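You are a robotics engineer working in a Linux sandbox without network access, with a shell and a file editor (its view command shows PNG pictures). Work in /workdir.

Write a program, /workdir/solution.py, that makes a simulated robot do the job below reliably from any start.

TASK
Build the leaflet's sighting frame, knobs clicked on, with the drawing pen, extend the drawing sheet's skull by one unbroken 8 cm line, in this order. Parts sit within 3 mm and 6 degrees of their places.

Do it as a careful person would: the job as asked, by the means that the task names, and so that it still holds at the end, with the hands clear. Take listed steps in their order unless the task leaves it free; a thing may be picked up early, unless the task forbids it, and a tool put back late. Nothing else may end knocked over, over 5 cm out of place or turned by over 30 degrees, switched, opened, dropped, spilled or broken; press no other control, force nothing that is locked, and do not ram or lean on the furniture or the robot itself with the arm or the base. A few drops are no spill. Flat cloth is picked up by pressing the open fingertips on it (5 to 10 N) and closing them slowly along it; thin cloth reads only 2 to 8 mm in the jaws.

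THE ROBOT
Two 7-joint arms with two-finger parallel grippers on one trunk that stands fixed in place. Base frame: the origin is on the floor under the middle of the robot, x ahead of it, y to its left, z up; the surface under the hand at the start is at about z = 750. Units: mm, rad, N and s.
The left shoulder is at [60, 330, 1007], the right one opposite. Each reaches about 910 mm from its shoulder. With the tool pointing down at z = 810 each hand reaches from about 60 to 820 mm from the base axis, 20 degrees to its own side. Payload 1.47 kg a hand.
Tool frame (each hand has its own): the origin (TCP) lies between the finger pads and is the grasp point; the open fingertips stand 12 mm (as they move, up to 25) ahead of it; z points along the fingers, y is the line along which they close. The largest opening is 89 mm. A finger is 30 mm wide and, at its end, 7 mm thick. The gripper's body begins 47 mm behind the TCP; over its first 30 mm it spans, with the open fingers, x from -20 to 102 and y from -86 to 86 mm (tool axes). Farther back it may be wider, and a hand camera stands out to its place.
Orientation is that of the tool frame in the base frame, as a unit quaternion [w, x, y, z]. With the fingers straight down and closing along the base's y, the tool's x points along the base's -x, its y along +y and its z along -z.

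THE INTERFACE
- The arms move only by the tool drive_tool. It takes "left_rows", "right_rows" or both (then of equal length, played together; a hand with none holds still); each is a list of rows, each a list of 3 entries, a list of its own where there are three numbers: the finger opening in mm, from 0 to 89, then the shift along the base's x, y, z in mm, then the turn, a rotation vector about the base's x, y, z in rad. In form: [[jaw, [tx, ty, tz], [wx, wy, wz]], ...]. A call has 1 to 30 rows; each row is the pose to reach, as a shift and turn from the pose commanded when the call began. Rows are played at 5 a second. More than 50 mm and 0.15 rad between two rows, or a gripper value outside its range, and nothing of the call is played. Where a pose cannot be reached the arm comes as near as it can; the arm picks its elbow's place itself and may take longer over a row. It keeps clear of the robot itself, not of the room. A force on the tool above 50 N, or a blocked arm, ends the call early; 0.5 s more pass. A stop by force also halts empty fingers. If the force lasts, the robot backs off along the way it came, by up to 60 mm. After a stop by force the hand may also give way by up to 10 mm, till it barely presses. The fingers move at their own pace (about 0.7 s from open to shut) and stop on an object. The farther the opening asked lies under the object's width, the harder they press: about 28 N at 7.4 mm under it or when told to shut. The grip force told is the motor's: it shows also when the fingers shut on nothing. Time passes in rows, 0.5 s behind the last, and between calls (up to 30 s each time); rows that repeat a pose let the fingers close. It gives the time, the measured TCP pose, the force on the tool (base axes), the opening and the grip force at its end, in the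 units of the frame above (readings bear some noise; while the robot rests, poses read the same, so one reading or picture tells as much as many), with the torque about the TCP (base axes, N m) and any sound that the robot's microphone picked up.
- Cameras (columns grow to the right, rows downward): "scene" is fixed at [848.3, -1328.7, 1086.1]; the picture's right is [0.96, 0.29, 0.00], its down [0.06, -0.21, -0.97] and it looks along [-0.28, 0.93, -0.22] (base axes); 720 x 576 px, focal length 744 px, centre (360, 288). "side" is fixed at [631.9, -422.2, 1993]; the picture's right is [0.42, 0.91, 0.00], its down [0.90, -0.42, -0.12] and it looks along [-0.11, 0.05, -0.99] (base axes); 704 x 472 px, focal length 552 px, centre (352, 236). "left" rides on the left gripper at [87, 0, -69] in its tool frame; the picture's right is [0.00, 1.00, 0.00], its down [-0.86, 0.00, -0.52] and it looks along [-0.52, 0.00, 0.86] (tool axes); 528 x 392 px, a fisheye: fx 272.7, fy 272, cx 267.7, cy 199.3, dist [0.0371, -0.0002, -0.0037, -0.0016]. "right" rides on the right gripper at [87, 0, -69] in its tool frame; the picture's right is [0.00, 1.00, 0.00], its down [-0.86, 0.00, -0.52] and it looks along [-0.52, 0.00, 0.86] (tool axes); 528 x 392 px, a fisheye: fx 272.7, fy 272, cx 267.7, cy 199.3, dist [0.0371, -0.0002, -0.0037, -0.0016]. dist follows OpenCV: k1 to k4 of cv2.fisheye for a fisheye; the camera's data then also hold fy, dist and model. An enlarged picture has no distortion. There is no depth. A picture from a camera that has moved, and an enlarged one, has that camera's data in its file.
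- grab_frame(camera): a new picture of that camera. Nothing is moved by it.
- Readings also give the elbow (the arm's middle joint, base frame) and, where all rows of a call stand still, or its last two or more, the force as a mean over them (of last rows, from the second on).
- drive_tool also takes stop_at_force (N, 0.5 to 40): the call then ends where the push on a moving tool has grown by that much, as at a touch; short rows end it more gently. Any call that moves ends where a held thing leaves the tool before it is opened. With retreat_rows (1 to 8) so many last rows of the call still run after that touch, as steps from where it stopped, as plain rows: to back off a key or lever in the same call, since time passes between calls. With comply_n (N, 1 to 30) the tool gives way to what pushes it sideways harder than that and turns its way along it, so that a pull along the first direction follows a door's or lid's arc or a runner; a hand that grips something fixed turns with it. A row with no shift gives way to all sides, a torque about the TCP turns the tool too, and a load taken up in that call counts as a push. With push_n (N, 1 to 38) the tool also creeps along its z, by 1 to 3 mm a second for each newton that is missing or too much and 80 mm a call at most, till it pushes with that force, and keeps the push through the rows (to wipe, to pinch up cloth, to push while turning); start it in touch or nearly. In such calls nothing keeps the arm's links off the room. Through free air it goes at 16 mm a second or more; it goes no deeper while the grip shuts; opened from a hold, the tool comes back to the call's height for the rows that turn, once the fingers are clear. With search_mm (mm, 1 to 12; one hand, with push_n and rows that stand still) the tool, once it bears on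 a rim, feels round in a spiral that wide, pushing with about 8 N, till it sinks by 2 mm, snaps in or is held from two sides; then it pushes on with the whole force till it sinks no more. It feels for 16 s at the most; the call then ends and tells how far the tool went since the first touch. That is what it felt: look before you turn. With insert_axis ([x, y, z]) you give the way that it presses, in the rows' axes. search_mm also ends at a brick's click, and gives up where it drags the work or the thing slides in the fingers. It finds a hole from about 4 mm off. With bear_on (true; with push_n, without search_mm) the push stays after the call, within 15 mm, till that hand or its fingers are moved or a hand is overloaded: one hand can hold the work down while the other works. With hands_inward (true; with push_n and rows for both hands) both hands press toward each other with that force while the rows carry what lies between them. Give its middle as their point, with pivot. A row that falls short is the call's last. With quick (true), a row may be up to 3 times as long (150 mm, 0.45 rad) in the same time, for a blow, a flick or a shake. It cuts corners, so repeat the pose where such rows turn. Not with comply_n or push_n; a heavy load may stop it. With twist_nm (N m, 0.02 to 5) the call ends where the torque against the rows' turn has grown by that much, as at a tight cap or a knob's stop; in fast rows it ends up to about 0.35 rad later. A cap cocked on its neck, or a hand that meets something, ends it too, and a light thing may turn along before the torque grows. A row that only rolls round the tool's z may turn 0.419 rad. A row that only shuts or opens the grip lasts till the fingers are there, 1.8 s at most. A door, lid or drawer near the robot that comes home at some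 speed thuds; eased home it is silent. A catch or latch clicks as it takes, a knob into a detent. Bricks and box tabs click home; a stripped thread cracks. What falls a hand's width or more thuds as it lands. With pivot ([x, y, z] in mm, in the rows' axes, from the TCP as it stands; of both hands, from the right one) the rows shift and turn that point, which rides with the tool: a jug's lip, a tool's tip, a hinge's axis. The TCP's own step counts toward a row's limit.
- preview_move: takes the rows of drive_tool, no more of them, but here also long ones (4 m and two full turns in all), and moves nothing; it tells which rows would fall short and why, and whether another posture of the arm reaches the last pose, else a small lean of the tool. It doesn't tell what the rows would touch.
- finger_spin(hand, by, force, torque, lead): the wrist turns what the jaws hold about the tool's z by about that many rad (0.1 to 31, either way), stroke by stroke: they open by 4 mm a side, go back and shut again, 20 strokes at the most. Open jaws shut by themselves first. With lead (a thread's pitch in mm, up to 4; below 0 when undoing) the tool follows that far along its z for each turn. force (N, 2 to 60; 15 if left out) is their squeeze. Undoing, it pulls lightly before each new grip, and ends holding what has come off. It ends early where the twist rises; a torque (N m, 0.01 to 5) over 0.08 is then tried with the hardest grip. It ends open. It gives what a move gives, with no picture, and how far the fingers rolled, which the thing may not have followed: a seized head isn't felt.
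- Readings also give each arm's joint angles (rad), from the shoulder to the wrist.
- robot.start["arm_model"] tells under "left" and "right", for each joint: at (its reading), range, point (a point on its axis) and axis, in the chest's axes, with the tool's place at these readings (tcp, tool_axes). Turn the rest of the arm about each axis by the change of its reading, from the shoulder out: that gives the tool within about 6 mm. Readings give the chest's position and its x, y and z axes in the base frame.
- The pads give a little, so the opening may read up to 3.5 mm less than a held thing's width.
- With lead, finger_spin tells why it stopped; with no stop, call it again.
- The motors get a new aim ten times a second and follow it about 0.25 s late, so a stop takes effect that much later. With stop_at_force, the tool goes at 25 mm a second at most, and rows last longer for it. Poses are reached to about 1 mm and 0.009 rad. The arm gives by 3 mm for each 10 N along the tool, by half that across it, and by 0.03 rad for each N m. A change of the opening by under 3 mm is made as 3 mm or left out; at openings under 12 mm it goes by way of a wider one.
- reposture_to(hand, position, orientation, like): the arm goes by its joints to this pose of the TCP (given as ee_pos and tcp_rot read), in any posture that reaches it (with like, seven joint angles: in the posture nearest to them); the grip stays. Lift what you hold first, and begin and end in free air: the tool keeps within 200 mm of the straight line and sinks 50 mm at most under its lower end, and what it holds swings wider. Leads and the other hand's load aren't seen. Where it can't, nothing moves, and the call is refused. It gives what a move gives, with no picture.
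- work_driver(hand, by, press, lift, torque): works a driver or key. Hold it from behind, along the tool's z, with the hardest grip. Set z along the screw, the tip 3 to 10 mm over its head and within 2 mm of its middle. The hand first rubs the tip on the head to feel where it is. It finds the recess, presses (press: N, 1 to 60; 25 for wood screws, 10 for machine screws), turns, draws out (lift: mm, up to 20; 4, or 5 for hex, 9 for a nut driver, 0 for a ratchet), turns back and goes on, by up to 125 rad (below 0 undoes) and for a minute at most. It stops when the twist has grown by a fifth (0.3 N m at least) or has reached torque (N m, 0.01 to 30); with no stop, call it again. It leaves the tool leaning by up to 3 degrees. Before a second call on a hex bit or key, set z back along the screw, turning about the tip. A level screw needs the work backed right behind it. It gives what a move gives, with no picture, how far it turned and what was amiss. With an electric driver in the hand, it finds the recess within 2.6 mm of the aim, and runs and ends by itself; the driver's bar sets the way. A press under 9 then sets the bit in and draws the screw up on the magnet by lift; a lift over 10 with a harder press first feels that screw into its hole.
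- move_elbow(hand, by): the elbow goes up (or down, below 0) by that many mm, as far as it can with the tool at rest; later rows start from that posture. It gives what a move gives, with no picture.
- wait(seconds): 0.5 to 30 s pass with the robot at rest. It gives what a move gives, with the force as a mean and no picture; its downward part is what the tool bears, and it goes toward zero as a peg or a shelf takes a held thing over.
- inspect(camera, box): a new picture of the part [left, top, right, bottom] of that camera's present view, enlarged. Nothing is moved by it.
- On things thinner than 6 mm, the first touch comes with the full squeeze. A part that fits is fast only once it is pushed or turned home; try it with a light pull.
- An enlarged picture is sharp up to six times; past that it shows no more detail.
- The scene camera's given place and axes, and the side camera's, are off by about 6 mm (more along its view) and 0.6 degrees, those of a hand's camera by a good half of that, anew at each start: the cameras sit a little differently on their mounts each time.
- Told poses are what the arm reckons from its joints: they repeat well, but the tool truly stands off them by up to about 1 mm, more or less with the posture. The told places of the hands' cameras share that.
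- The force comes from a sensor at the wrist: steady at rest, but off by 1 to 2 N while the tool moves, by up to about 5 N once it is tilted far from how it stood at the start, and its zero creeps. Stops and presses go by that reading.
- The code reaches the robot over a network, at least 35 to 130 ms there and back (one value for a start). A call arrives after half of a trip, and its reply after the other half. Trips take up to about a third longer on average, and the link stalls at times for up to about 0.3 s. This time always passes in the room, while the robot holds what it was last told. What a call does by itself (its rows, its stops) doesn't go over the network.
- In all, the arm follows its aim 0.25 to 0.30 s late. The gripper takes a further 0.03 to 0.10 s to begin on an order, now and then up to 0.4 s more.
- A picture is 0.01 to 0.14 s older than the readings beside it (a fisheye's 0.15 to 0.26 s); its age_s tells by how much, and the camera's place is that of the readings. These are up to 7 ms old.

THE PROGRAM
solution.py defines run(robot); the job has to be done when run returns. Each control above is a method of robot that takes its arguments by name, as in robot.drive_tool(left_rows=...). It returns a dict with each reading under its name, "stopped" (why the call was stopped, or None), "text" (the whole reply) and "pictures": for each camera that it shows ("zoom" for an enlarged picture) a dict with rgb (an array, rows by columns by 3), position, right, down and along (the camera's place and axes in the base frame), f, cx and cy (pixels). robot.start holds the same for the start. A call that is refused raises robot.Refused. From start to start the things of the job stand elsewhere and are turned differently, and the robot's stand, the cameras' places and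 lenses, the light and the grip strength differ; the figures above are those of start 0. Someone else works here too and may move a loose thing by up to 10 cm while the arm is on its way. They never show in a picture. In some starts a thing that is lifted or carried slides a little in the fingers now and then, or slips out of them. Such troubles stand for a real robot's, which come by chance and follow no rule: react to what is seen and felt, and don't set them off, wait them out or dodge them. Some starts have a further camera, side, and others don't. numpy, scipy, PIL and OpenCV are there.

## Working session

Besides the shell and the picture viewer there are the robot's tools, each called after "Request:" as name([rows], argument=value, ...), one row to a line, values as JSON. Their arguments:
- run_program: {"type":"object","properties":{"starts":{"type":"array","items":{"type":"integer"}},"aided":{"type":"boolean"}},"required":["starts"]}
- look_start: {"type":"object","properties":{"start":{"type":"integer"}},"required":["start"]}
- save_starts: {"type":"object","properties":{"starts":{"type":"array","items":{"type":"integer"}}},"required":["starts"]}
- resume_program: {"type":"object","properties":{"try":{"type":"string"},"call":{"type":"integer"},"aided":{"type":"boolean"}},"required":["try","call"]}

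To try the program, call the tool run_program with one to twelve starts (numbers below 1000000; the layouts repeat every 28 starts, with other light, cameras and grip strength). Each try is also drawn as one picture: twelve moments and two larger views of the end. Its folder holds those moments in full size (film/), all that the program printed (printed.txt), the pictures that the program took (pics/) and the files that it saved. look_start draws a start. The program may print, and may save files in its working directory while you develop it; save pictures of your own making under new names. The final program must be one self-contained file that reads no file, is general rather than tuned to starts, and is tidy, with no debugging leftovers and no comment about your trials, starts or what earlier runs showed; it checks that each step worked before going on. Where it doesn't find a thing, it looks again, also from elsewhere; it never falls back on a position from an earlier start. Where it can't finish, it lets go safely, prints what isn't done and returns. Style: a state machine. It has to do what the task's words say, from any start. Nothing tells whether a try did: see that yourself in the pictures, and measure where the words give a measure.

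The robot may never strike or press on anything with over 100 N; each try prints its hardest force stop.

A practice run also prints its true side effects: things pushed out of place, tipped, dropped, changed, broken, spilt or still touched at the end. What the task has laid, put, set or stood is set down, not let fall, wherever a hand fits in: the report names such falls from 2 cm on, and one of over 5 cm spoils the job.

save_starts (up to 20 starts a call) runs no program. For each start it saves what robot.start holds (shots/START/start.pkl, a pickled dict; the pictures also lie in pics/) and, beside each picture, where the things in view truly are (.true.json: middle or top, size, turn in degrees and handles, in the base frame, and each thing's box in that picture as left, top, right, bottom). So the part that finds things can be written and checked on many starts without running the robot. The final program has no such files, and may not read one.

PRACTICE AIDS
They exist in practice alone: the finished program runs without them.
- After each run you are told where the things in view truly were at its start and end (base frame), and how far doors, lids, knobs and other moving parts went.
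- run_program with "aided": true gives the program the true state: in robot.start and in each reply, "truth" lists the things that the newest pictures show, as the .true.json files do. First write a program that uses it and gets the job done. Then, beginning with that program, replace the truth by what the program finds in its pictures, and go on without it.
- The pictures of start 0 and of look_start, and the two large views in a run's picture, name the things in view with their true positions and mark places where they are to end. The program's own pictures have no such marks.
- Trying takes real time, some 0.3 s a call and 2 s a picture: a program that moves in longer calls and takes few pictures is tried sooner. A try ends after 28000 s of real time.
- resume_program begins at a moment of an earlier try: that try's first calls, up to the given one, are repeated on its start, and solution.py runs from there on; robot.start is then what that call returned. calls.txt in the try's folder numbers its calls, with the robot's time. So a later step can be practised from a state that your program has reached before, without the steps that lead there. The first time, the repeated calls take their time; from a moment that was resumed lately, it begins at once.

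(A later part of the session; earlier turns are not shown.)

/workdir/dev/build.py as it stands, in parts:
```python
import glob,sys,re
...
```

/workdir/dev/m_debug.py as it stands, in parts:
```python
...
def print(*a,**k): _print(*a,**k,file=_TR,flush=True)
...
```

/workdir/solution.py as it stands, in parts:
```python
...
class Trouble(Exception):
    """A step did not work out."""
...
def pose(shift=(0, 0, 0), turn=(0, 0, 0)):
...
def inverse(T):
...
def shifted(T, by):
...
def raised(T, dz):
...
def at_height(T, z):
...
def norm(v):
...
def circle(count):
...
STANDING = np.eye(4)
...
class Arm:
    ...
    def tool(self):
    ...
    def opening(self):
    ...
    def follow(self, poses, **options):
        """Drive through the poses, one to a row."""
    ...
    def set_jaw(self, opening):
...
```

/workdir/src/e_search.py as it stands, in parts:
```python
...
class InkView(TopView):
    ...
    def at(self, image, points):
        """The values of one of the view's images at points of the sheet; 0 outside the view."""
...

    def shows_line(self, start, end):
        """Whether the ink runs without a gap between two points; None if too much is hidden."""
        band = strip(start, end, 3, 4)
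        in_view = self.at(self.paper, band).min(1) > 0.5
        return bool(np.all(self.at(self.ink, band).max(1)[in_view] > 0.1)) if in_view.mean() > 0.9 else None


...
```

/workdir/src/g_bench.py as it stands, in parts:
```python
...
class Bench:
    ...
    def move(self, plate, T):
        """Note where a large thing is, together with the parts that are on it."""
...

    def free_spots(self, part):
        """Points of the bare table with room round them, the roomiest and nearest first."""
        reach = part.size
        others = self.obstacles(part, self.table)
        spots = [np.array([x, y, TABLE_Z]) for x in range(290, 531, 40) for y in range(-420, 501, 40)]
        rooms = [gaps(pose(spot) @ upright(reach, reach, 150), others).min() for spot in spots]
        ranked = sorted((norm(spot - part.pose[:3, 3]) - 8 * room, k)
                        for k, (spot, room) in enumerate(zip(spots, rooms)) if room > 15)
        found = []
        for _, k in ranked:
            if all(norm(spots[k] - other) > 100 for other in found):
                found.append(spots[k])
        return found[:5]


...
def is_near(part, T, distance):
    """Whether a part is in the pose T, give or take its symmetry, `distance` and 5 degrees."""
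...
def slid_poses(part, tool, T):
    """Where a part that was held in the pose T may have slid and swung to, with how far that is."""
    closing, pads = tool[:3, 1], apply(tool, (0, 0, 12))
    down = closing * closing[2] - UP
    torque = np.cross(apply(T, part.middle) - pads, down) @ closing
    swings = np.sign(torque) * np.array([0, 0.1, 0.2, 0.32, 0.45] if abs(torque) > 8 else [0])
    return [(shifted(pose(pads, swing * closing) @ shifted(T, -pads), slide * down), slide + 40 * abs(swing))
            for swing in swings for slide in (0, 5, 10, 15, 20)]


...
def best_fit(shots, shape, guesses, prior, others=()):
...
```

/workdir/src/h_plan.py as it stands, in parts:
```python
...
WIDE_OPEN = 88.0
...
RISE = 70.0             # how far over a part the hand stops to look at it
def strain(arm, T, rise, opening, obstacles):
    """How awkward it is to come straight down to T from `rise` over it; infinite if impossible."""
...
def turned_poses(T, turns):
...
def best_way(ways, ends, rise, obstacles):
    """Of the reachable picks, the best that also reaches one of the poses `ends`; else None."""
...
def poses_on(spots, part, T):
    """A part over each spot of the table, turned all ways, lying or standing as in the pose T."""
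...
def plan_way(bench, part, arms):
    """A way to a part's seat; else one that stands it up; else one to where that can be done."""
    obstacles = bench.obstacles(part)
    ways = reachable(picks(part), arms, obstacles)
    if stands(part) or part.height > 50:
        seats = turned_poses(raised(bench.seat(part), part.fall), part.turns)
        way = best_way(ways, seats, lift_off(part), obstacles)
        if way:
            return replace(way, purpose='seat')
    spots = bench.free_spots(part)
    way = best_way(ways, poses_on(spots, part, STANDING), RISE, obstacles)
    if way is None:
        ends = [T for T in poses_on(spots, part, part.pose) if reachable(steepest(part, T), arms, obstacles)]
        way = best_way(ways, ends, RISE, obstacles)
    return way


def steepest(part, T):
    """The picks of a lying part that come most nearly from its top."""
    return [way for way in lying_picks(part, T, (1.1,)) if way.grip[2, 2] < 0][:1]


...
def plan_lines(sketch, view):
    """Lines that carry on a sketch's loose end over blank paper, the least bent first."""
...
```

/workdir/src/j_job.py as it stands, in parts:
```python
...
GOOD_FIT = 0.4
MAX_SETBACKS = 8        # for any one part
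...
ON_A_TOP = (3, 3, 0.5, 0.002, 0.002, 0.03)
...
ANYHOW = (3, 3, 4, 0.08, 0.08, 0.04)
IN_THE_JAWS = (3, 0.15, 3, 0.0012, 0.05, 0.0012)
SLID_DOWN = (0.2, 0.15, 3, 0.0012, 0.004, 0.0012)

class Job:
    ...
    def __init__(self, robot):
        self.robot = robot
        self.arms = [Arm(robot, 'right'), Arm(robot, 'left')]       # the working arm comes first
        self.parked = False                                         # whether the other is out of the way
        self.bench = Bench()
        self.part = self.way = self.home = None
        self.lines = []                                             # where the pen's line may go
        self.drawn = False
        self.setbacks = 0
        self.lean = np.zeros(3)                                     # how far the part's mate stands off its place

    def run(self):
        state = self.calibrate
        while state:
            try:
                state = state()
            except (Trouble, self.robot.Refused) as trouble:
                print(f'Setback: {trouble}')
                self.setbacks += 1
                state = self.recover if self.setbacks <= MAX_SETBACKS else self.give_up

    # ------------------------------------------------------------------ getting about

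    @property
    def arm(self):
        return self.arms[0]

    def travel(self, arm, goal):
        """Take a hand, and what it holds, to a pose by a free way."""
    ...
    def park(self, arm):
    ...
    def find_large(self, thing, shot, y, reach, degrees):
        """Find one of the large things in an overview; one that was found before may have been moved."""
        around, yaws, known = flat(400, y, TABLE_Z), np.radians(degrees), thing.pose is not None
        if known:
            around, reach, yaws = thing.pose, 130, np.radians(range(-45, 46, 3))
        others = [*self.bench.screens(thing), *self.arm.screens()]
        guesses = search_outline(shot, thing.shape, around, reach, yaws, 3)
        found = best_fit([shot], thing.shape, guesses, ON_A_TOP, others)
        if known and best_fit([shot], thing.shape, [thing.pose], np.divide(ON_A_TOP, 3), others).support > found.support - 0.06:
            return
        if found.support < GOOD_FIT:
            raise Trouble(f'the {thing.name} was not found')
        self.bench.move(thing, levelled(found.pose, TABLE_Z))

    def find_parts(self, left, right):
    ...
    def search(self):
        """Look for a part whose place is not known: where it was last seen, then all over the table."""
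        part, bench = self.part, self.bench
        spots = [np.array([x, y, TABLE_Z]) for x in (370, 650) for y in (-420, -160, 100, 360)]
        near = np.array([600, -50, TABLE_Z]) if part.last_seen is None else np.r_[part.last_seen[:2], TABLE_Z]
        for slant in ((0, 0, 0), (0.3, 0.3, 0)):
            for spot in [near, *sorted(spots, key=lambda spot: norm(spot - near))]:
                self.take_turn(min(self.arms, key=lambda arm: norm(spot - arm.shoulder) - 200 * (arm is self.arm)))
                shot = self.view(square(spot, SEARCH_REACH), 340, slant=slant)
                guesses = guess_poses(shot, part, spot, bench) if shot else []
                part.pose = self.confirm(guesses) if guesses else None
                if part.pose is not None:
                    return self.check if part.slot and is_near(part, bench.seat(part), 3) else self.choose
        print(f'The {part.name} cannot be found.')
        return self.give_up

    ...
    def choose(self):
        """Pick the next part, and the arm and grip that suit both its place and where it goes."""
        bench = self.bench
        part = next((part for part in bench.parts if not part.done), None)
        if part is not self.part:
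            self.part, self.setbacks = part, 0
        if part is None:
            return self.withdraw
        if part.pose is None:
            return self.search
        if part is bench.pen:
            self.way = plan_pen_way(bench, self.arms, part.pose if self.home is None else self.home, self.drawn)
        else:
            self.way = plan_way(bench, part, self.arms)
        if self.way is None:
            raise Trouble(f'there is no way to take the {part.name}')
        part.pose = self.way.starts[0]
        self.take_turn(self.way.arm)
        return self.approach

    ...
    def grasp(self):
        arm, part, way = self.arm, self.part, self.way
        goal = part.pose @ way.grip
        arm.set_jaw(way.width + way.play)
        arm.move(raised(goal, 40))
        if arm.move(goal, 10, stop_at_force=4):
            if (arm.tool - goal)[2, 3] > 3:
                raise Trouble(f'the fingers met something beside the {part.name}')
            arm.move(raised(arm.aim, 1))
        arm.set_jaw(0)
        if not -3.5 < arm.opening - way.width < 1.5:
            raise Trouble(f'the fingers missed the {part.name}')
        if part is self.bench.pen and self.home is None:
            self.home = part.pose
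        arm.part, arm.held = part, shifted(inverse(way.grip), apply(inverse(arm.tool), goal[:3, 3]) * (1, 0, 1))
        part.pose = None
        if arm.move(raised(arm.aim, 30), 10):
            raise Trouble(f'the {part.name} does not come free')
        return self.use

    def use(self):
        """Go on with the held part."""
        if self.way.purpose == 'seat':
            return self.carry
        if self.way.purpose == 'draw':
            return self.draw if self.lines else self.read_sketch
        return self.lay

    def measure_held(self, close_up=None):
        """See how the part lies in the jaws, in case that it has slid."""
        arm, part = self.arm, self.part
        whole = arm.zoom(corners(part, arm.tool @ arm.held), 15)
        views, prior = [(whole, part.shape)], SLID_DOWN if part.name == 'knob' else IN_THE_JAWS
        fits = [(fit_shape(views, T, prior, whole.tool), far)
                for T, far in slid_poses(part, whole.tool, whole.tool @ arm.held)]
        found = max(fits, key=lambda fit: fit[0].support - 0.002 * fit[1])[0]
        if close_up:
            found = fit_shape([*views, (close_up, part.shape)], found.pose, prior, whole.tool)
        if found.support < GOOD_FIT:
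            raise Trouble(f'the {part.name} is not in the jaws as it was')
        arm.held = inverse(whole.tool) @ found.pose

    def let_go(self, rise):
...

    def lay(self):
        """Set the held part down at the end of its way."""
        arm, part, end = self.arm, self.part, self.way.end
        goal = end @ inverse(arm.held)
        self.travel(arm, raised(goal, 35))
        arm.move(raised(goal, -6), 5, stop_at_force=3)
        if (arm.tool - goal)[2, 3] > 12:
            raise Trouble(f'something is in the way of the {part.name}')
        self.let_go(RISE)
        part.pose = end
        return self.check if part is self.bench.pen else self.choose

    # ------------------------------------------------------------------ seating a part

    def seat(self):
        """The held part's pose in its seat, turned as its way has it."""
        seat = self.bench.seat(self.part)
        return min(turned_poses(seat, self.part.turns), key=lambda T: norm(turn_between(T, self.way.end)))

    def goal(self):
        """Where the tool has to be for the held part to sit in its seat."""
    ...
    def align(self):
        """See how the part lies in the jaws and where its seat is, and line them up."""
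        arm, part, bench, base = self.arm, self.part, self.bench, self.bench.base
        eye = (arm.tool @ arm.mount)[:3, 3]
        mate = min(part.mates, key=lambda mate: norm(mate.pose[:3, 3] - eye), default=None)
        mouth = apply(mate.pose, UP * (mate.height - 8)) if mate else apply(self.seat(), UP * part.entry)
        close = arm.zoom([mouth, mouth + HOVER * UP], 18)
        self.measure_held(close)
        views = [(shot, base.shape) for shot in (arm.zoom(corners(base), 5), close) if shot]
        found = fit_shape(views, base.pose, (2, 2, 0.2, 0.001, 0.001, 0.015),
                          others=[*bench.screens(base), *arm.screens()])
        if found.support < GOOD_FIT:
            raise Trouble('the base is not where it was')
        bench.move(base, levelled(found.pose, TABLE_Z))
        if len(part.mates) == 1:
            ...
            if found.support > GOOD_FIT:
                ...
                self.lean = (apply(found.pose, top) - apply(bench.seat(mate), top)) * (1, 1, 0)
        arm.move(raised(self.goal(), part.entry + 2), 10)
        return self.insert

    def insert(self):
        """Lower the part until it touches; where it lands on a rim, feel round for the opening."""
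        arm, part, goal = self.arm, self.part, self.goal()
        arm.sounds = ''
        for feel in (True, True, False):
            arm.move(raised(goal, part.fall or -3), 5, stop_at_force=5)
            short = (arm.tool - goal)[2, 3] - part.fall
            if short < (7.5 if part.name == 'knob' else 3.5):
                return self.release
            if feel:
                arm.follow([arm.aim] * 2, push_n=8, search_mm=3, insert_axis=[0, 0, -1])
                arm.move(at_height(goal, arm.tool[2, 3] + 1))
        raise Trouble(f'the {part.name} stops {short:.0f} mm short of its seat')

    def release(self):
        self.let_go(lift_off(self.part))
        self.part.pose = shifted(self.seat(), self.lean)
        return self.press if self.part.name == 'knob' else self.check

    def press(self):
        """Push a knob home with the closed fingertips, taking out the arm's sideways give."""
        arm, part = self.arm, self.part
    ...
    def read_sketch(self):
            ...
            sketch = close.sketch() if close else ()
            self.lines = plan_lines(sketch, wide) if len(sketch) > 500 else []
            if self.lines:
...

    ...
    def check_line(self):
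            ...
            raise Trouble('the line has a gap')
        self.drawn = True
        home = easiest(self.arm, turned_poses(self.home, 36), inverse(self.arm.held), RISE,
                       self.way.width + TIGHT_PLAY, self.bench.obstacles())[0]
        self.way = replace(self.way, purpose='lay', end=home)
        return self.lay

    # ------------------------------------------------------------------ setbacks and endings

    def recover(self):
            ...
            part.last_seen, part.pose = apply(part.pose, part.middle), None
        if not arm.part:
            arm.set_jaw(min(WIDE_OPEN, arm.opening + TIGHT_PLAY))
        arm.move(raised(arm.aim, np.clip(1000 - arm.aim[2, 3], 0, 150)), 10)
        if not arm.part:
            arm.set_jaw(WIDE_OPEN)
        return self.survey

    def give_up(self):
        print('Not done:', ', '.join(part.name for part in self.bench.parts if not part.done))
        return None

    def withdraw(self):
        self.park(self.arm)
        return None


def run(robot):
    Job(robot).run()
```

View /workdir/m.png

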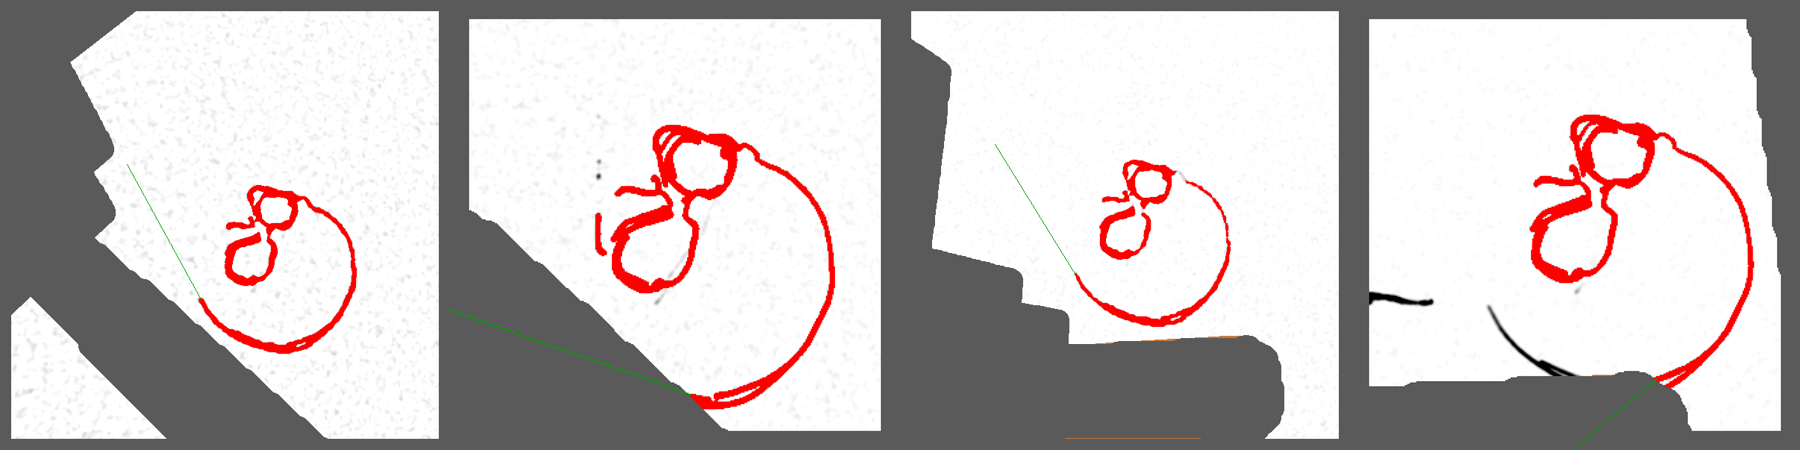

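```bash
cd /workdir && export OMP_NUM_THREADS=1 OPENBLAS_NUM_THREADS=1; cat > dev/ed.py <<'E'
def sub(p,a,b,new):
    p='/workdir/src/'+p; s=open(p).read(); i=s.index(a); j=s.index(b,i) if b else len(s)
    open(p,'w').write(s[:i]+new+s[j:])
def rep(p,a,b):
    p='/workdir/src/'+p; s=open(p).read(); assert s.count(a)==1,(s.count(a),a)
    open(p,'w').write(s.replace(a,b))
E
python - <<'E'
exec(open('dev/ed.py').read())
rep('e_search.py','''    def shows_line(''','''    def shows_all(self, points):
        """Whether there is paper in view all round these points."""
        return self.at(self.paper, points[:, None] + 2 * circle(4)).min() > 0.5

    def shows_line(''')
J='j_job.py'
rep(J,"self.lines = plan_lines(sketch, wide) if len(sketch) > 500 else []","self.lines = plan_lines(sketch, wide) if len(sketch) > 500 and close.shows_all(sketch) else []")
rep(J,"IN_THE_JAWS = (3, 0.15, 3, 0.0012, 0.05, 0.0012)\n","IN_THE_JAWS = (1.5, 0.15, 3, 0.0012, 0.02, 0.0012)\n")
rep('g_bench.py',"[0, 0.1, 0.2, 0.32, 0.45] if abs(torque) > 8 else [0])","[0, 0.06, 0.12, 0.2, 0.28, 0.36, 0.45] if abs(torque) > 8 else [0])")
rep(J,"        self.drawn = False\n","        self.drawn = self.leaving = False\n")
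rep(J,"""                state = self.recover if self.setbacks <= MAX_SETBACKS else self.give_up
""","""                state = self.recover if self.setbacks <= MAX_SETBACKS else self.give_up
        self.report()

    def report(self):
        left = [f'fit the {part.name}' for part in self.bench.parts[:-1] if not part.done]
        left += ['draw the line'] * (not self.drawn)
        left += ['put the pen back'] * (self.home is not None and not self.bench.pen.done)
        print('Not done: ' + ', '.join(left) if left else 'The frame is built and the line is drawn.')
""")
rep(J,"""        if part is None:
            return self.withdraw
""","""        if part is None or self.leaving:
            return self.withdraw
""")
sub(J,"    def lay(self):","    # ------------------------------------------------------------------ seating",'''    def put_down(self):
        """Find a place where the held part can be set down, to be taken anew or left."""
        way = plan_setting_down(self.bench, self.way, self.home if self.part is self.bench.pen else None)
        if way is None:
            raise Trouble(f'there is no place to set the {self.part.name} down')
        self.way = way
        return self.lay

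    def lay(self):
        """Set the held part down at the end of its way."""
        arm, part, end = self.arm, self.part, self.way.end
        self.travel(arm, raised(end @ inverse(arm.held), 35))
        self.measure_held(strict=False)
        goal = end @ inverse(arm.held)
        arm.move(raised(goal, 10), 10)
        arm.move(raised(goal, -6), 4, stop_at_force=3)
        if (arm.tool - goal)[2, 3] > 12:
            raise Trouble(f'something is in the way of the {part.name}')
        self.let_go(RISE)
        part.pose = end
        return self.check if part is self.bench.pen and self.drawn else self.choose

''')
rep(J,"def measure_held(self, close_up=None):","def measure_held(self, close_up=None, strict=True):")
rep(J,"""        if found.support < GOOD_FIT:
            raise Trouble(f'the {part.name} is not in the jaws as it was')
        arm.held = inverse(whole.tool) @ found.pose
""","""        if found.support > GOOD_FIT - 0.05:
            arm.held = inverse(whole.tool) @ found.pose
        elif strict:
            raise Trouble(f'the {part.name} is not in the jaws as it was')
""")
rep(J,"""        arm.move(raised(self.goal(), part.entry + 2), 10)
        return self.insert
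""","""        if strain(arm, raised(self.goal(), part.fall + 2), 0, arm.opening, bench.obstacles()) == np.inf:
            self.setbacks += 1
            return self.put_down
        arm.move(raised(self.goal(), part.entry + 2), 10)
        return self.insert
""")
sub(J,"    def insert(self):","    def release",'''    def insert(self):
        """Lower the part until it touches; where it lands on a rim, feel round for the opening."""
        arm, part = self.arm, self.part
        arm.sounds, slack = '', part.fall + (7.5 if part.name == 'knob' else 3.5)
        for feel in (True, True, False):
            arm.move(raised(self.goal(), part.fall or -3), 5, stop_at_force=5)
            if (arm.tool - self.goal())[2, 3] > slack:
                self.measure_held(strict=False)
            if (arm.tool - self.goal())[2, 3] <= slack:
                return self.release
            if feel:
                arm.follow([arm.aim] * 2, push_n=8, search_mm=3, insert_axis=[0, 0, -1])
                arm.move(at_height(self.goal(), arm.tool[2, 3] + 1))
        raise Trouble(f'the {part.name} stops short of its seat')

''')
rep(J,"""                    return self.check if part.slot and is_near(part, bench.seat(part), 3) else self.choose
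""","""                    return self.settle if part.slot and is_near(part, bench.seat(part), 3) else self.choose
""")
rep(J,"""        self.part.pose = shifted(self.seat(), self.lean)
        return self.press if self.part.name == 'knob' else self.check
""","""        self.part.pose = shifted(self.seat(), self.lean)
        return self.settle

    def settle(self):
        """A part is in its seat; a knob still has to click."""
        return self.press if self.part.name == 'knob' and 'snap' not in self.arm.sounds else self.check
""")
rep(J,"        arm.sounds, slack = '', part.fall","        slack = part.fall")
rep(J,"""        part.pose = None
        if arm.move(raised(arm.aim, 30), 10):""","""        part.pose, arm.sounds = None, ''
        if arm.move(raised(arm.aim, 30), 10):""")
sub(J,"        self.drawn = True\n","    # ------------------------------------------------------------------ setbacks","""        self.drawn = True
        return self.put_down

""")
sub(J,"        if not arm.part:\n            arm.set_jaw(WIDE_OPEN)","def run(robot)",'''        if not arm.part:
            arm.set_jaw(WIDE_OPEN)
            return self.survey
        return (self.put_down, self.use, self.survey)[self.setbacks % 3]

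    def give_up(self):
        """Set down what is held and leave; after one more setback, stop."""
        if self.leaving:
            return None
        self.leaving, self.setbacks = True, MAX_SETBACKS
        return self.put_down if self.arm.part and self.arm.opening > 1.5 else self.withdraw

    def withdraw(self):
        self.arm.part = None
        self.park(self.arm)
        return None


''')
rep(J,"""        if known and best_fit([shot], thing.shape, [thing.pose], np.divide(ON_A_TOP, 3), others).support > found.support - 0.06:
            return
""","""        if known:
            unmoved = best_fit([shot], thing.shape, [thing.pose], np.divide(ON_A_TOP, 3), others)
            if unmoved.support > found.support - 0.06:
                return
""")
rep(J,"""        if self.way.purpose == 'draw':
            return""","""        if self.way.purpose == 'draw' and not self.drawn:
            return""")
rep(J,"""        return self.lay

    def measure_held""","""        return self.put_down if self.way.purpose == 'draw' else self.lay

    def measure_held""")
rep('g_bench.py','''    def free_spots(self, part):
        """Points of the bare table with room round them, the roomiest and nearest first."""''','''    def free_spots(self, part, near):
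        """Points of the bare table with room for a part, the roomiest and nearest first."""''')
rep('g_bench.py',"norm(spot - part.pose[:3, 3])","norm(spot - near)")
rep('h_plan.py',"spots = bench.free_spots(part)","spots = bench.free_spots(part, part.pose[:3, 3])")
rep('h_plan.py','''def steepest(''','''def plan_setting_down(bench, way, home=None):
    """A way to set a held part down: at `home`, else standing on the table, else as it was taken."""
    arm, obstacles = way.arm, bench.obstacles()
    ways = [replace(way, grip=inverse(arm.held), cost=0, purpose='lay')]
    if home is not None:
        return best_way(ways, turned_poses(home, 72), RISE, obstacles)
    spots = bench.free_spots(arm.part, arm.aim[:3, 3])
    found = (best_way(ways, poses_on(spots, arm.part, T), RISE, obstacles) for T in (STANDING, way.starts[0]))
    return next((way for way in found if way), None)


def steepest(''')
E
grep -n "states=" dev/build.py; sed -i 's/    states=sorted(.*/    job=src[src.index("class Job"):]; states=sorted(set(re.findall(r"self\\.(\\w+)(?=[\\s,)\\]]|$)",job,re.M))\&set(re.findall(r"\\n    def (\\w+)\\(self\\):",job))-{"arm","way"})/' dev/build.py; python dev/build.py dev/m_debug.py; grep _STATES= solution.py; python -m pyflakes solution.py 2>/dev/null | head
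```

```text
4:    states=sorted(set(re.findall(r'(?:return|else|state =) self\.(\w+)(?=\s|$)',src,re.M)))
_STATES='align approach calibrate carry check check_line choose draw give_up grasp insert lay press read_sketch recover release search survey use withdraw'  File "<stdin>", line 88
    ""","""        self.part.pose = shifted(self.seat(), self.lean)
        ^^^^^^^^^^^^^^^^^^^^^^^^^^^^^^^^^^^^^^^^^^^^^^^^^^^^^^^^^^^
SyntaxError: invalid syntax. Perhaps you forgot a comma?
```

Request:
run_program(starts=[3,4,9,10,12,13])

```text
start 3: the program ran to its end; ended at 1050 s after 612 calls; force stops 0; side effects: none; picture: runs/026_start3/film.png
truly, at the start (base frame, mm): frame base middle [401.0, -321.0, 761.0], turned 0.0 degrees; grooved post middle [478.0, 28.0, 836.0], turned -90.0 degrees; grooved post middle [478.0, -47.0, 836.0], turned -90.0 degrees; bottom rail middle [343.0, 173.0, 778.0], turned -90.0 degrees; grid pane middle [476.0, 168.0, 806.0], turned -90.0 degrees; top rail middle [408.0, 163.0, 780.0], turned -90.0 degrees; sight rod middle [413.0, 13.0, 790.0], turned -90.0 degrees; sight sleeve middle [413.0, -52.0, 788.0], turned -90.0 degrees; peep sight middle [323.0, 63.0, 792.0], turned -90.0 degrees; post knob middle [338.0, 3.0, 778.0], turned -90.0 degrees; post knob middle [346.0, -236.0, 760.0], turned 3.0 degrees; drawing pen middle [697.0, -75.0, 756.0], turned -173.0 degrees; drawing sheet middle [700.0, -204.0, 750.0], its own corners [[552.0, 1.0, 750.0], [550.0, -410.0, 758.0], [848.0, -410.0, 754.0], [848.0, 10.0, 754.0]], 100% lying open; frame board middle [398.0, 83.0, 764.0], turned -90.0 degrees; graphite pencil middle [666.0, -473.0, 754.0], turned -2.0 degrees; pen cap middle [690.0, -16.0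, 758.0], turned -173.0 degrees
truly, at the end (base frame, mm): frame base middle [401.0, -321.0, 761.0], turned 0.0 degrees; grooved post middle [482.0, -272.0, 836.0], turned -179.0 degrees; grooved post middle [321.0, -273.0, 836.0], turned 1.0 degrees; bottom rail middle [402.0, -272.0, 782.0], turned -179.0 degrees; grid pane middle [401.0, -272.0, 844.0], turned -180.0 degrees; top rail middle [402.0, -272.0, 902.0], turned -179.0 degrees; sight rod middle [413.0, 13.0, 790.0], turned -90.0 degrees; sight sleeve middle [413.0, -52.0, 788.0], turned -90.0 degrees; peep sight middle [323.0, 63.0, 792.0], turned -90.0 degrees; post knob middle [321.0, -273.0, 917.0], turned 136.0 degrees; post knob middle [346.0, -236.0, 760.0], turned 3.0 degrees; drawing pen middle [697.0, -75.0, 756.0], turned -173.0 degrees; drawing sheet middle [700.0, -204.0, 750.0], its own corners [[552.0, 1.0, 750.0], [550.0, -410.0, 758.0], [848.0, -410.0, 754.0], [848.0, 10.0, 754.0]], 100% lying open; frame board middle [398.0, 83.0, 764.0], turned -90.0 degrees; pen cap middle [690.0, -16.0, 758.0], turned -173.0 degrees; graphite pencil middle [666.0, -473.0, 754.0], turned -2.0 degrees
SUMMARY seated 6 calls 612 events ['62:the post slipped out of the fingers', '168:the grid pane is not in the jaws as it was', '266:there is no way to take the knob', '309:there is no way to take the knob', '353:there is no way to take the knob', '397:there is no way to take the knob', '440:there is no way to take the knob', '483:there is no way to take the knob', '526:there is no way to take the knob', '569:there is no way to take the knob', '612:there is no way to take the knob']

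start 4: the program ran to its end; ended at 524 s after 299 calls; force stops 0; side effects: sf pane is still touched; picture: runs/026_start4/film.png
truly, at the start (base frame, mm): frame base middle [384.0, -175.0, 761.0], turned -104.0 degrees; grooved post middle [451.0, 130.0, 836.0], turned -94.0 degrees; grooved post middle [445.0, 55.0, 836.0], turned -94.0 degrees; bottom rail middle [327.0, 285.0, 778.0], turned -94.0 degrees; grid pane middle [459.0, 270.0, 806.0], turned -94.0 degrees; top rail middle [391.0, 270.0, 780.0], turned -94.0 degrees; sight rod middle [385.0, 120.0, 790.0], turned -94.0 degrees; sight sleeve middle [380.0, 55.0, 788.0], turned -94.0 degrees; peep sight middle [299.0, 176.0, 792.0], turned -94.0 degrees; post knob middle [309.0, 116.0, 778.0], turned -94.0 degrees; post knob middle [305.0, 56.0, 778.0], turned -94.0 degrees; drawing pen middle [697.0, 25.0, 756.0], turned -173.0 degrees; drawing sheet middle [700.0, -104.0, 750.0], its own corners [[552.0, 101.0, 750.0], [550.0, -310.0, 758.0], [848.0, -310.0, 754.0], [848.0, 110.0, 754.0]], 100% lying open; frame board middle [375.0, 191.0, 764.0], turned -94.0 degrees; brown wrapping paper middle [674.0, 353.0, 752.0], its own corners [[553.0, 465.0, 750.0], [608.0, 241.0, 752.0], [800.0, 229.0, 753.0], [740.0, 534.0, 756.0]], 100% lying open; buff packing paper middle [709.0, 358.0, 752.0], its own corners [[589.0, 524.0, 756.0], [594.0, 211.0, 760.0], [824.0, 204.0, 761.0], [829.0, 524.0, 756.0]], 100% lying open
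truly, at the end (base frame, mm): frame base middle [384.0, -175.0, 761.0], turned -104.0 degrees; grooved post middle [411.0, -264.0, 836.0], turned 77.0 degrees; grooved post middle [450.0, -108.0, 836.0], turned -104.0 degrees; bottom rail middle [431.0, -186.0, 782.0], turned -104.0 degrees; grid pane middle [432.0, -183.0, 969.0], turned 76.0 degrees; top rail middle [391.0, 270.0, 780.0], turned -94.0 degrees; sight rod middle [385.0, 120.0, 790.0], turned -94.0 degrees; sight sleeve middle [380.0, 55.0, 788.0], turned -94.0 degrees; peep sight middle [299.0, 176.0, 792.0], turned -94.0 degrees; post knob middle [309.0, 116.0, 778.0], turned -94.0 degrees; post knob middle [305.0, 56.0, 778.0], turned -94.0 degrees; drawing pen middle [697.0, 25.0, 756.0], turned -173.0 degrees; drawing sheet middle [700.0, -104.0, 750.0], its own corners [[552.0, 101.0, 750.0], [550.0, -310.0, 758.0], [848.0, -310.0, 754.0], [848.0, 110.0, 754.0]], 100% lying open; frame board middle [375.0, 191.0, 764.0], turned -94.0 degrees; frame leaflet middle [371.0, -518.0, 883.0], turned -91.0 degrees; graphite pencil middle [666.0, -373.0, 754.0], turned -2.0 degrees
SUMMARY seated 3 calls 299 events ['112:the grid pane is not in the jaws as it was', '143:the grid pane is not in the jaws as it was', '165:the grid pane is not in the jaws as it was', '188:the grid pane is not in the jaws as it was', '211:the grid pane is not in the jaws as it was', '232:the grid pane is not in the jaws as it was', '255:the grid pane is not in the jaws as it was', '278:the grid pane is not in the jaws as it was', '299:the grid pane is not in the jaws as it was']

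start 9: the program ran to its end; ended at 400 s after 254 calls; force stops 0; side effects: none; picture: runs/026_start9/film.png
truly, at the start (base frame, mm): frame base middle [356.0, -121.0, 761.0], turned -82.0 degrees; grooved post middle [453.0, 169.0, 836.0], turned -92.0 degrees; grooved post middle [450.0, 94.0, 836.0], turned -92.0 degrees; bottom rail middle [324.0, 320.0, 778.0], turned -92.0 degrees; grid pane middle [457.0, 309.0, 806.0], turned -92.0 degrees; top rail middle [389.0, 307.0, 780.0], turned -92.0 degrees; sight rod middle [387.0, 157.0, 790.0], turned -92.0 degrees; sight sleeve middle [385.0, 92.0, 788.0], turned -92.0 degrees; peep sight middle [300.0, 211.0, 792.0], turned -92.0 degrees; post knob middle [312.0, 150.0, 778.0], turned -92.0 degrees; post knob middle [310.0, 90.0, 778.0], turned -92.0 degrees; drawing pen middle [697.0, 75.0, 756.0], turned -173.0 degrees; drawing sheet middle [700.0, -54.0, 750.0], its own corners [[552.0, 151.0, 750.0], [550.0, -260.0, 758.0], [848.0, -260.0, 754.0], [848.0, 160.0, 754.0]], 100% lying open; frame board middle [375.0, 228.0, 764.0], turned -92.0 degrees; pen cap middle [690.0, 134.0, 758.0], turned -173.0 degrees
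truly, at the end (base frame, mm): frame base middle [356.0, -121.0, 761.0], turned -82.0 degrees; grooved post middle [414.0, -193.0, 836.0], turned 98.0 degrees; grooved post middle [391.0, -35.0, 836.0], turned -82.0 degrees; bottom rail middle [403.0, -115.0, 782.0], turned 98.0 degrees; grid pane middle [432.0, 37.0, 768.0], turned -5.0 degrees; top rail middle [389.0, 307.0, 780.0], turned -92.0 degrees; sight rod middle [387.0, 158.0, 790.0], turned -93.0 degrees; sight sleeve middle [389.0, 128.0, 777.0], turned -4.0 degrees; peep sight middle [300.0, 211.0, 792.0], turned -92.0 degrees; post knob middle [312.0, 150.0, 778.0], turned -92.0 degrees; post knob middle [310.0, 90.0, 778.0], turned -92.0 degrees; drawing pen middle [697.0, 75.0, 756.0], turned -173.0 degrees; drawing sheet middle [700.0, -54.0, 750.0], its own corners [[552.0, 151.0, 750.0], [550.0, -260.0, 758.0], [848.0, -260.0, 754.0], [848.0, 160.0, 754.0]], 100% lying open; graphite pencil middle [666.0, -323.0, 754.0], turned -2.0 degrees; dip pen middle [665.0, -377.0, 754.0], turned 95.0 degrees; ink brush middle [675.0, -434.0, 754.0], turned -95.0 degrees
SUMMARY seated 3 calls 254 events ['113:the grid pane slipped out of the fingers']

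start 10: the program ran to its end; ended at 641 s after 409 calls; force stops 0; side effects: none; picture: runs/026_start10/film.png
truly, at the start (base frame, mm): frame base middle [393.0, -190.0, 761.0], turned -88.0 degrees; grooved post middle [481.0, 90.0, 836.0], turned -92.0 degrees; grooved post middle [478.0, 15.0, 836.0], turned -92.0 degrees; bottom rail middle [351.0, 240.0, 778.0], turned -92.0 degrees; grid pane middle [484.0, 230.0, 806.0], turned -92.0 degrees; top rail middle [416.0, 227.0, 780.0], turned -92.0 degrees; sight rod middle [416.0, 77.0, 790.0], turned -92.0 degrees; sight sleeve middle [255.0, -119.0, 770.0], turned -156.0 degrees; peep sight middle [327.0, 130.0, 792.0], turned -92.0 degrees; post knob middle [340.0, 70.0, 778.0], turned -92.0 degrees; post knob middle [338.0, 10.0, 778.0], turned -92.0 degrees; drawing pen middle [697.0, 25.0, 756.0], turned -173.0 degrees; drawing sheet middle [700.0, -104.0, 750.0], its own corners [[552.0, 101.0, 750.0], [550.0, -310.0, 758.0], [848.0, -310.0, 754.0], [848.0, 110.0, 754.0]], 100% lying open; frame board middle [403.0, 148.0, 764.0], turned -92.0 degrees; brown wrapping paper middle [674.0, 353.0, 752.0], its own corners [[553.0, 465.0, 750.0], [608.0, 241.0, 752.0], [800.0, 229.0, 753.0], [740.0, 534.0, 756.0]], 100% lying open; frame leaflet middle [378.0, -535.0, 883.0], turned -93.0 degrees
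truly, at the end (base frame, mm): frame base middle [393.0, -190.0, 761.0], turned -88.0 degrees; grooved post middle [443.0, -268.0, 836.0], turned -88.0 degrees; grooved post middle [438.0, -108.0, 836.0], turned 92.0 degrees; bottom rail middle [441.0, -188.0, 782.0], turned -88.0 degrees; grid pane middle [441.0, -189.0, 844.0], turned 92.0 degrees; top rail middle [441.0, -189.0, 902.0], turned 92.0 degrees; sight rod middle [340.0, -192.0, 790.0], turned 47.0 degrees; sight sleeve middle [341.0, -192.0, 792.0], turned -176.0 degrees; peep sight middle [340.0, -192.0, 836.0], turned 92.0 degrees; post knob middle [438.0, -108.0, 917.0], turned 47.0 degrees; post knob middle [443.0, -268.0, 917.0], turned -132.0 degrees; drawing pen middle [698.0, 24.0, 756.0], turned -174.0 degrees; drawing sheet middle [702.0, -103.0, 750.0], its own corners [[553.0, 100.0, 750.0], [555.0, -310.0, 758.0], [853.0, -308.0, 754.0], [849.0, 112.0, 754.0]], 100% lying open; frame leaflet middle [378.0, -535.0, 883.0], turned -93.0 degrees
SUMMARY seated 11 calls 409 events ['320:there is no way to take the drawing pen']

start 12: the program ran to its end; ended at 2513 s after 1612 calls; force stops 0; side effects: none; picture: runs/026_start12/film.png
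truly, at the start (base frame, mm): frame base middle [441.0, -235.0, 761.0], turned -11.0 degrees; grooved post middle [500.0, 86.0, 836.0], turned -84.0 degrees; grooved post middle [508.0, 12.0, 836.0], turned -84.0 degrees; bottom rail middle [350.0, 216.0, 778.0], turned -84.0 degrees; grid pane middle [483.0, 225.0, 806.0], turned -84.0 degrees; top rail middle [416.0, 213.0, 780.0], turned -84.0 degrees; sight rod middle [437.0, 64.0, 790.0], turned -84.0 degrees; sight sleeve middle [444.0, 0.0, 788.0], turned -84.0 degrees; peep sight middle [342.0, 104.0, 792.0], turned -84.0 degrees; post knob middle [364.0, 46.0, 778.0], turned -84.0 degrees; post knob middle [370.0, -13.0, 778.0], turned -84.0 degrees; drawing pen middle [747.0, -25.0, 756.0], turned -173.0 degrees; drawing sheet middle [750.0, -154.0, 750.0], its own corners [[602.0, 51.0, 750.0], [600.0, -360.0, 758.0], [898.0, -360.0, 754.0], [898.0, 60.0, 754.0]], 100% lying open; frame board middle [415.0, 132.0, 764.0], turned -84.0 degrees; brown wrapping paper middle [724.0, 303.0, 752.0], its own corners [[603.0, 415.0, 750.0], [658.0, 191.0, 752.0], [850.0, 179.0, 753.0], [790.0, 484.0, 756.0]], 100% lying open; pen cap middle [740.0, 34.0, 758.0], turned -173.0 degrees
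truly, at the end (base frame, mm): frame base middle [441.0, -235.0, 761.0], turned -11.0 degrees; grooved post middle [529.0, -202.0, 836.0], turned 169.0 degrees; grooved post middle [372.0, -173.0, 836.0], turned 169.0 degrees; bottom rail middle [450.0, -188.0, 782.0], turned -11.0 degrees; grid pane middle [450.0, -187.0, 844.0], turned 169.0 degrees; top rail middle [451.0, -187.0, 902.0], turned 169.0 degrees; sight rod middle [432.0, -286.0, 790.0], turned -146.0 degrees; sight sleeve middle [432.0, -285.0, 792.0], turned -79.0 degrees; peep sight middle [488.0, 496.0, 758.0], turned -1.0 degrees; post knob middle [371.0, -173.0, 917.0], turned 125.0 degrees; post knob middle [529.0, -202.0, 917.0], turned -101.0 degrees; drawing pen middle [747.0, -25.0, 756.0], turned -173.0 degrees; drawing sheet middle [750.0, -154.0, 750.0], its own corners [[602.0, 51.0, 750.0], [600.0, -360.0, 758.0], [898.0, -360.0, 754.0], [898.0, 60.0, 754.0]], 100% lying open; brown wrapping paper middle [724.0, 303.0, 752.0], its own corners [[603.0, 415.0, 750.0], [658.0, 191.0, 752.0], [850.0, 179.0, 753.0], [790.0, 484.0, 756.0]], 100% lying open; buff packing paper middle [759.0, 308.0, 752.0], its own corners [[639.0, 474.0, 756.0], [644.0, 161.0, 760.0], [874.0, 154.0, 761.0], [879.0, 474.0, 756.0]], 100% lying open; frame board middle [415.0, 132.0, 764.0], turned -84.0 degrees
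SUMMARY seated 9 calls 1612 events ['260:the peep sight slipped out of the fingers', '298:there is no way to take the peep sight', '740:the peep sight slipped out of the fingers', '1000:the peep sight is not where it was', '1044:there is no way to take the peep sight', '1089:there is no way to take the peep sight', '1244:there is no way to take the peep sight', '1506:the peep sight is not where it was', '1612:the peep sight is not where it was']

start 13: the program ran to its end; ended at 562 s after 370 calls; force stops 0; side effects: none; picture: runs/026_start13/film.png
truly, at the start (base frame, mm): frame base middle [421.0, -176.0, 761.0], turned -91.0 degrees; grooved post middle [456.0, 126.0, 836.0], turned -90.0 degrees; grooved post middle [456.0, 51.0, 836.0], turned -90.0 degrees; bottom rail middle [322.0, 271.0, 778.0], turned -90.0 degrees; grid pane middle [455.0, 266.0, 806.0], turned -90.0 degrees; top rail middle [387.0, 261.0, 780.0], turned -90.0 degrees; sight rod middle [391.0, 111.0, 790.0], turned -90.0 degrees; sight sleeve middle [391.0, 46.0, 788.0], turned -90.0 degrees; peep sight middle [301.0, 161.0, 792.0], turned -90.0 degrees; post knob middle [316.0, 101.0, 778.0], turned -90.0 degrees; post knob middle [316.0, 41.0, 778.0], turned -90.0 degrees; drawing pen middle [690.0, 51.0, 756.0], turned -180.0 degrees; drawing sheet middle [700.0, -104.0, 750.0], its own corners [[552.0, 101.0, 750.0], [550.0, -310.0, 758.0], [848.0, -310.0, 754.0], [848.0, 110.0, 754.0]], 100% lying open; frame board middle [376.0, 181.0, 764.0], turned -90.0 degrees; pen cap middle [690.0, 110.0, 758.0], turned -180.0 degrees; brown wrapping paper middle [674.0, 353.0, 752.0], its own corners [[553.0, 465.0, 750.0], [608.0, 241.0, 752.0], [800.0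, 229.0, 753.0], [740.0, 534.0, 756.0]], 100% lying open
truly, at the end (base frame, mm): frame base middle [422.0, -176.0, 761.0], turned -91.0 degrees; grooved post middle [468.0, -257.0, 836.0], turned -91.0 degrees; grooved post middle [472.0, -97.0, 836.0], turned -92.0 degrees; bottom rail middle [470.0, -177.0, 782.0], turned 89.0 degrees; grid pane middle [470.0, -178.0, 844.0], turned 89.0 degrees; top rail middle [470.0, -177.0, 902.0], turned -91.0 degrees; sight rod middle [370.0, -174.0, 790.0], turned -136.0 degrees; sight sleeve middle [370.0, -174.0, 792.0], turned 156.0 degrees; peep sight middle [370.0, -175.0, 836.0], turned -91.0 degrees; post knob middle [472.0, -97.0, 917.0], turned 45.0 degrees; post knob middle [468.0, -257.0, 917.0], turned -2.0 degrees; drawing pen middle [686.0, 52.0, 756.0], turned -179.0 degrees; drawing sheet middle [697.0, -104.0, 750.0], its own corners [[547.0, 98.0, 750.0], [551.0, -312.0, 758.0], [849.0, -308.0, 754.0], [843.0, 111.0, 754.0]], 100% lying open; frame leaflet middle [355.0, -590.0, 883.0], turned -85.0 degrees
SUMMARY seated 11 calls 370 events []
```

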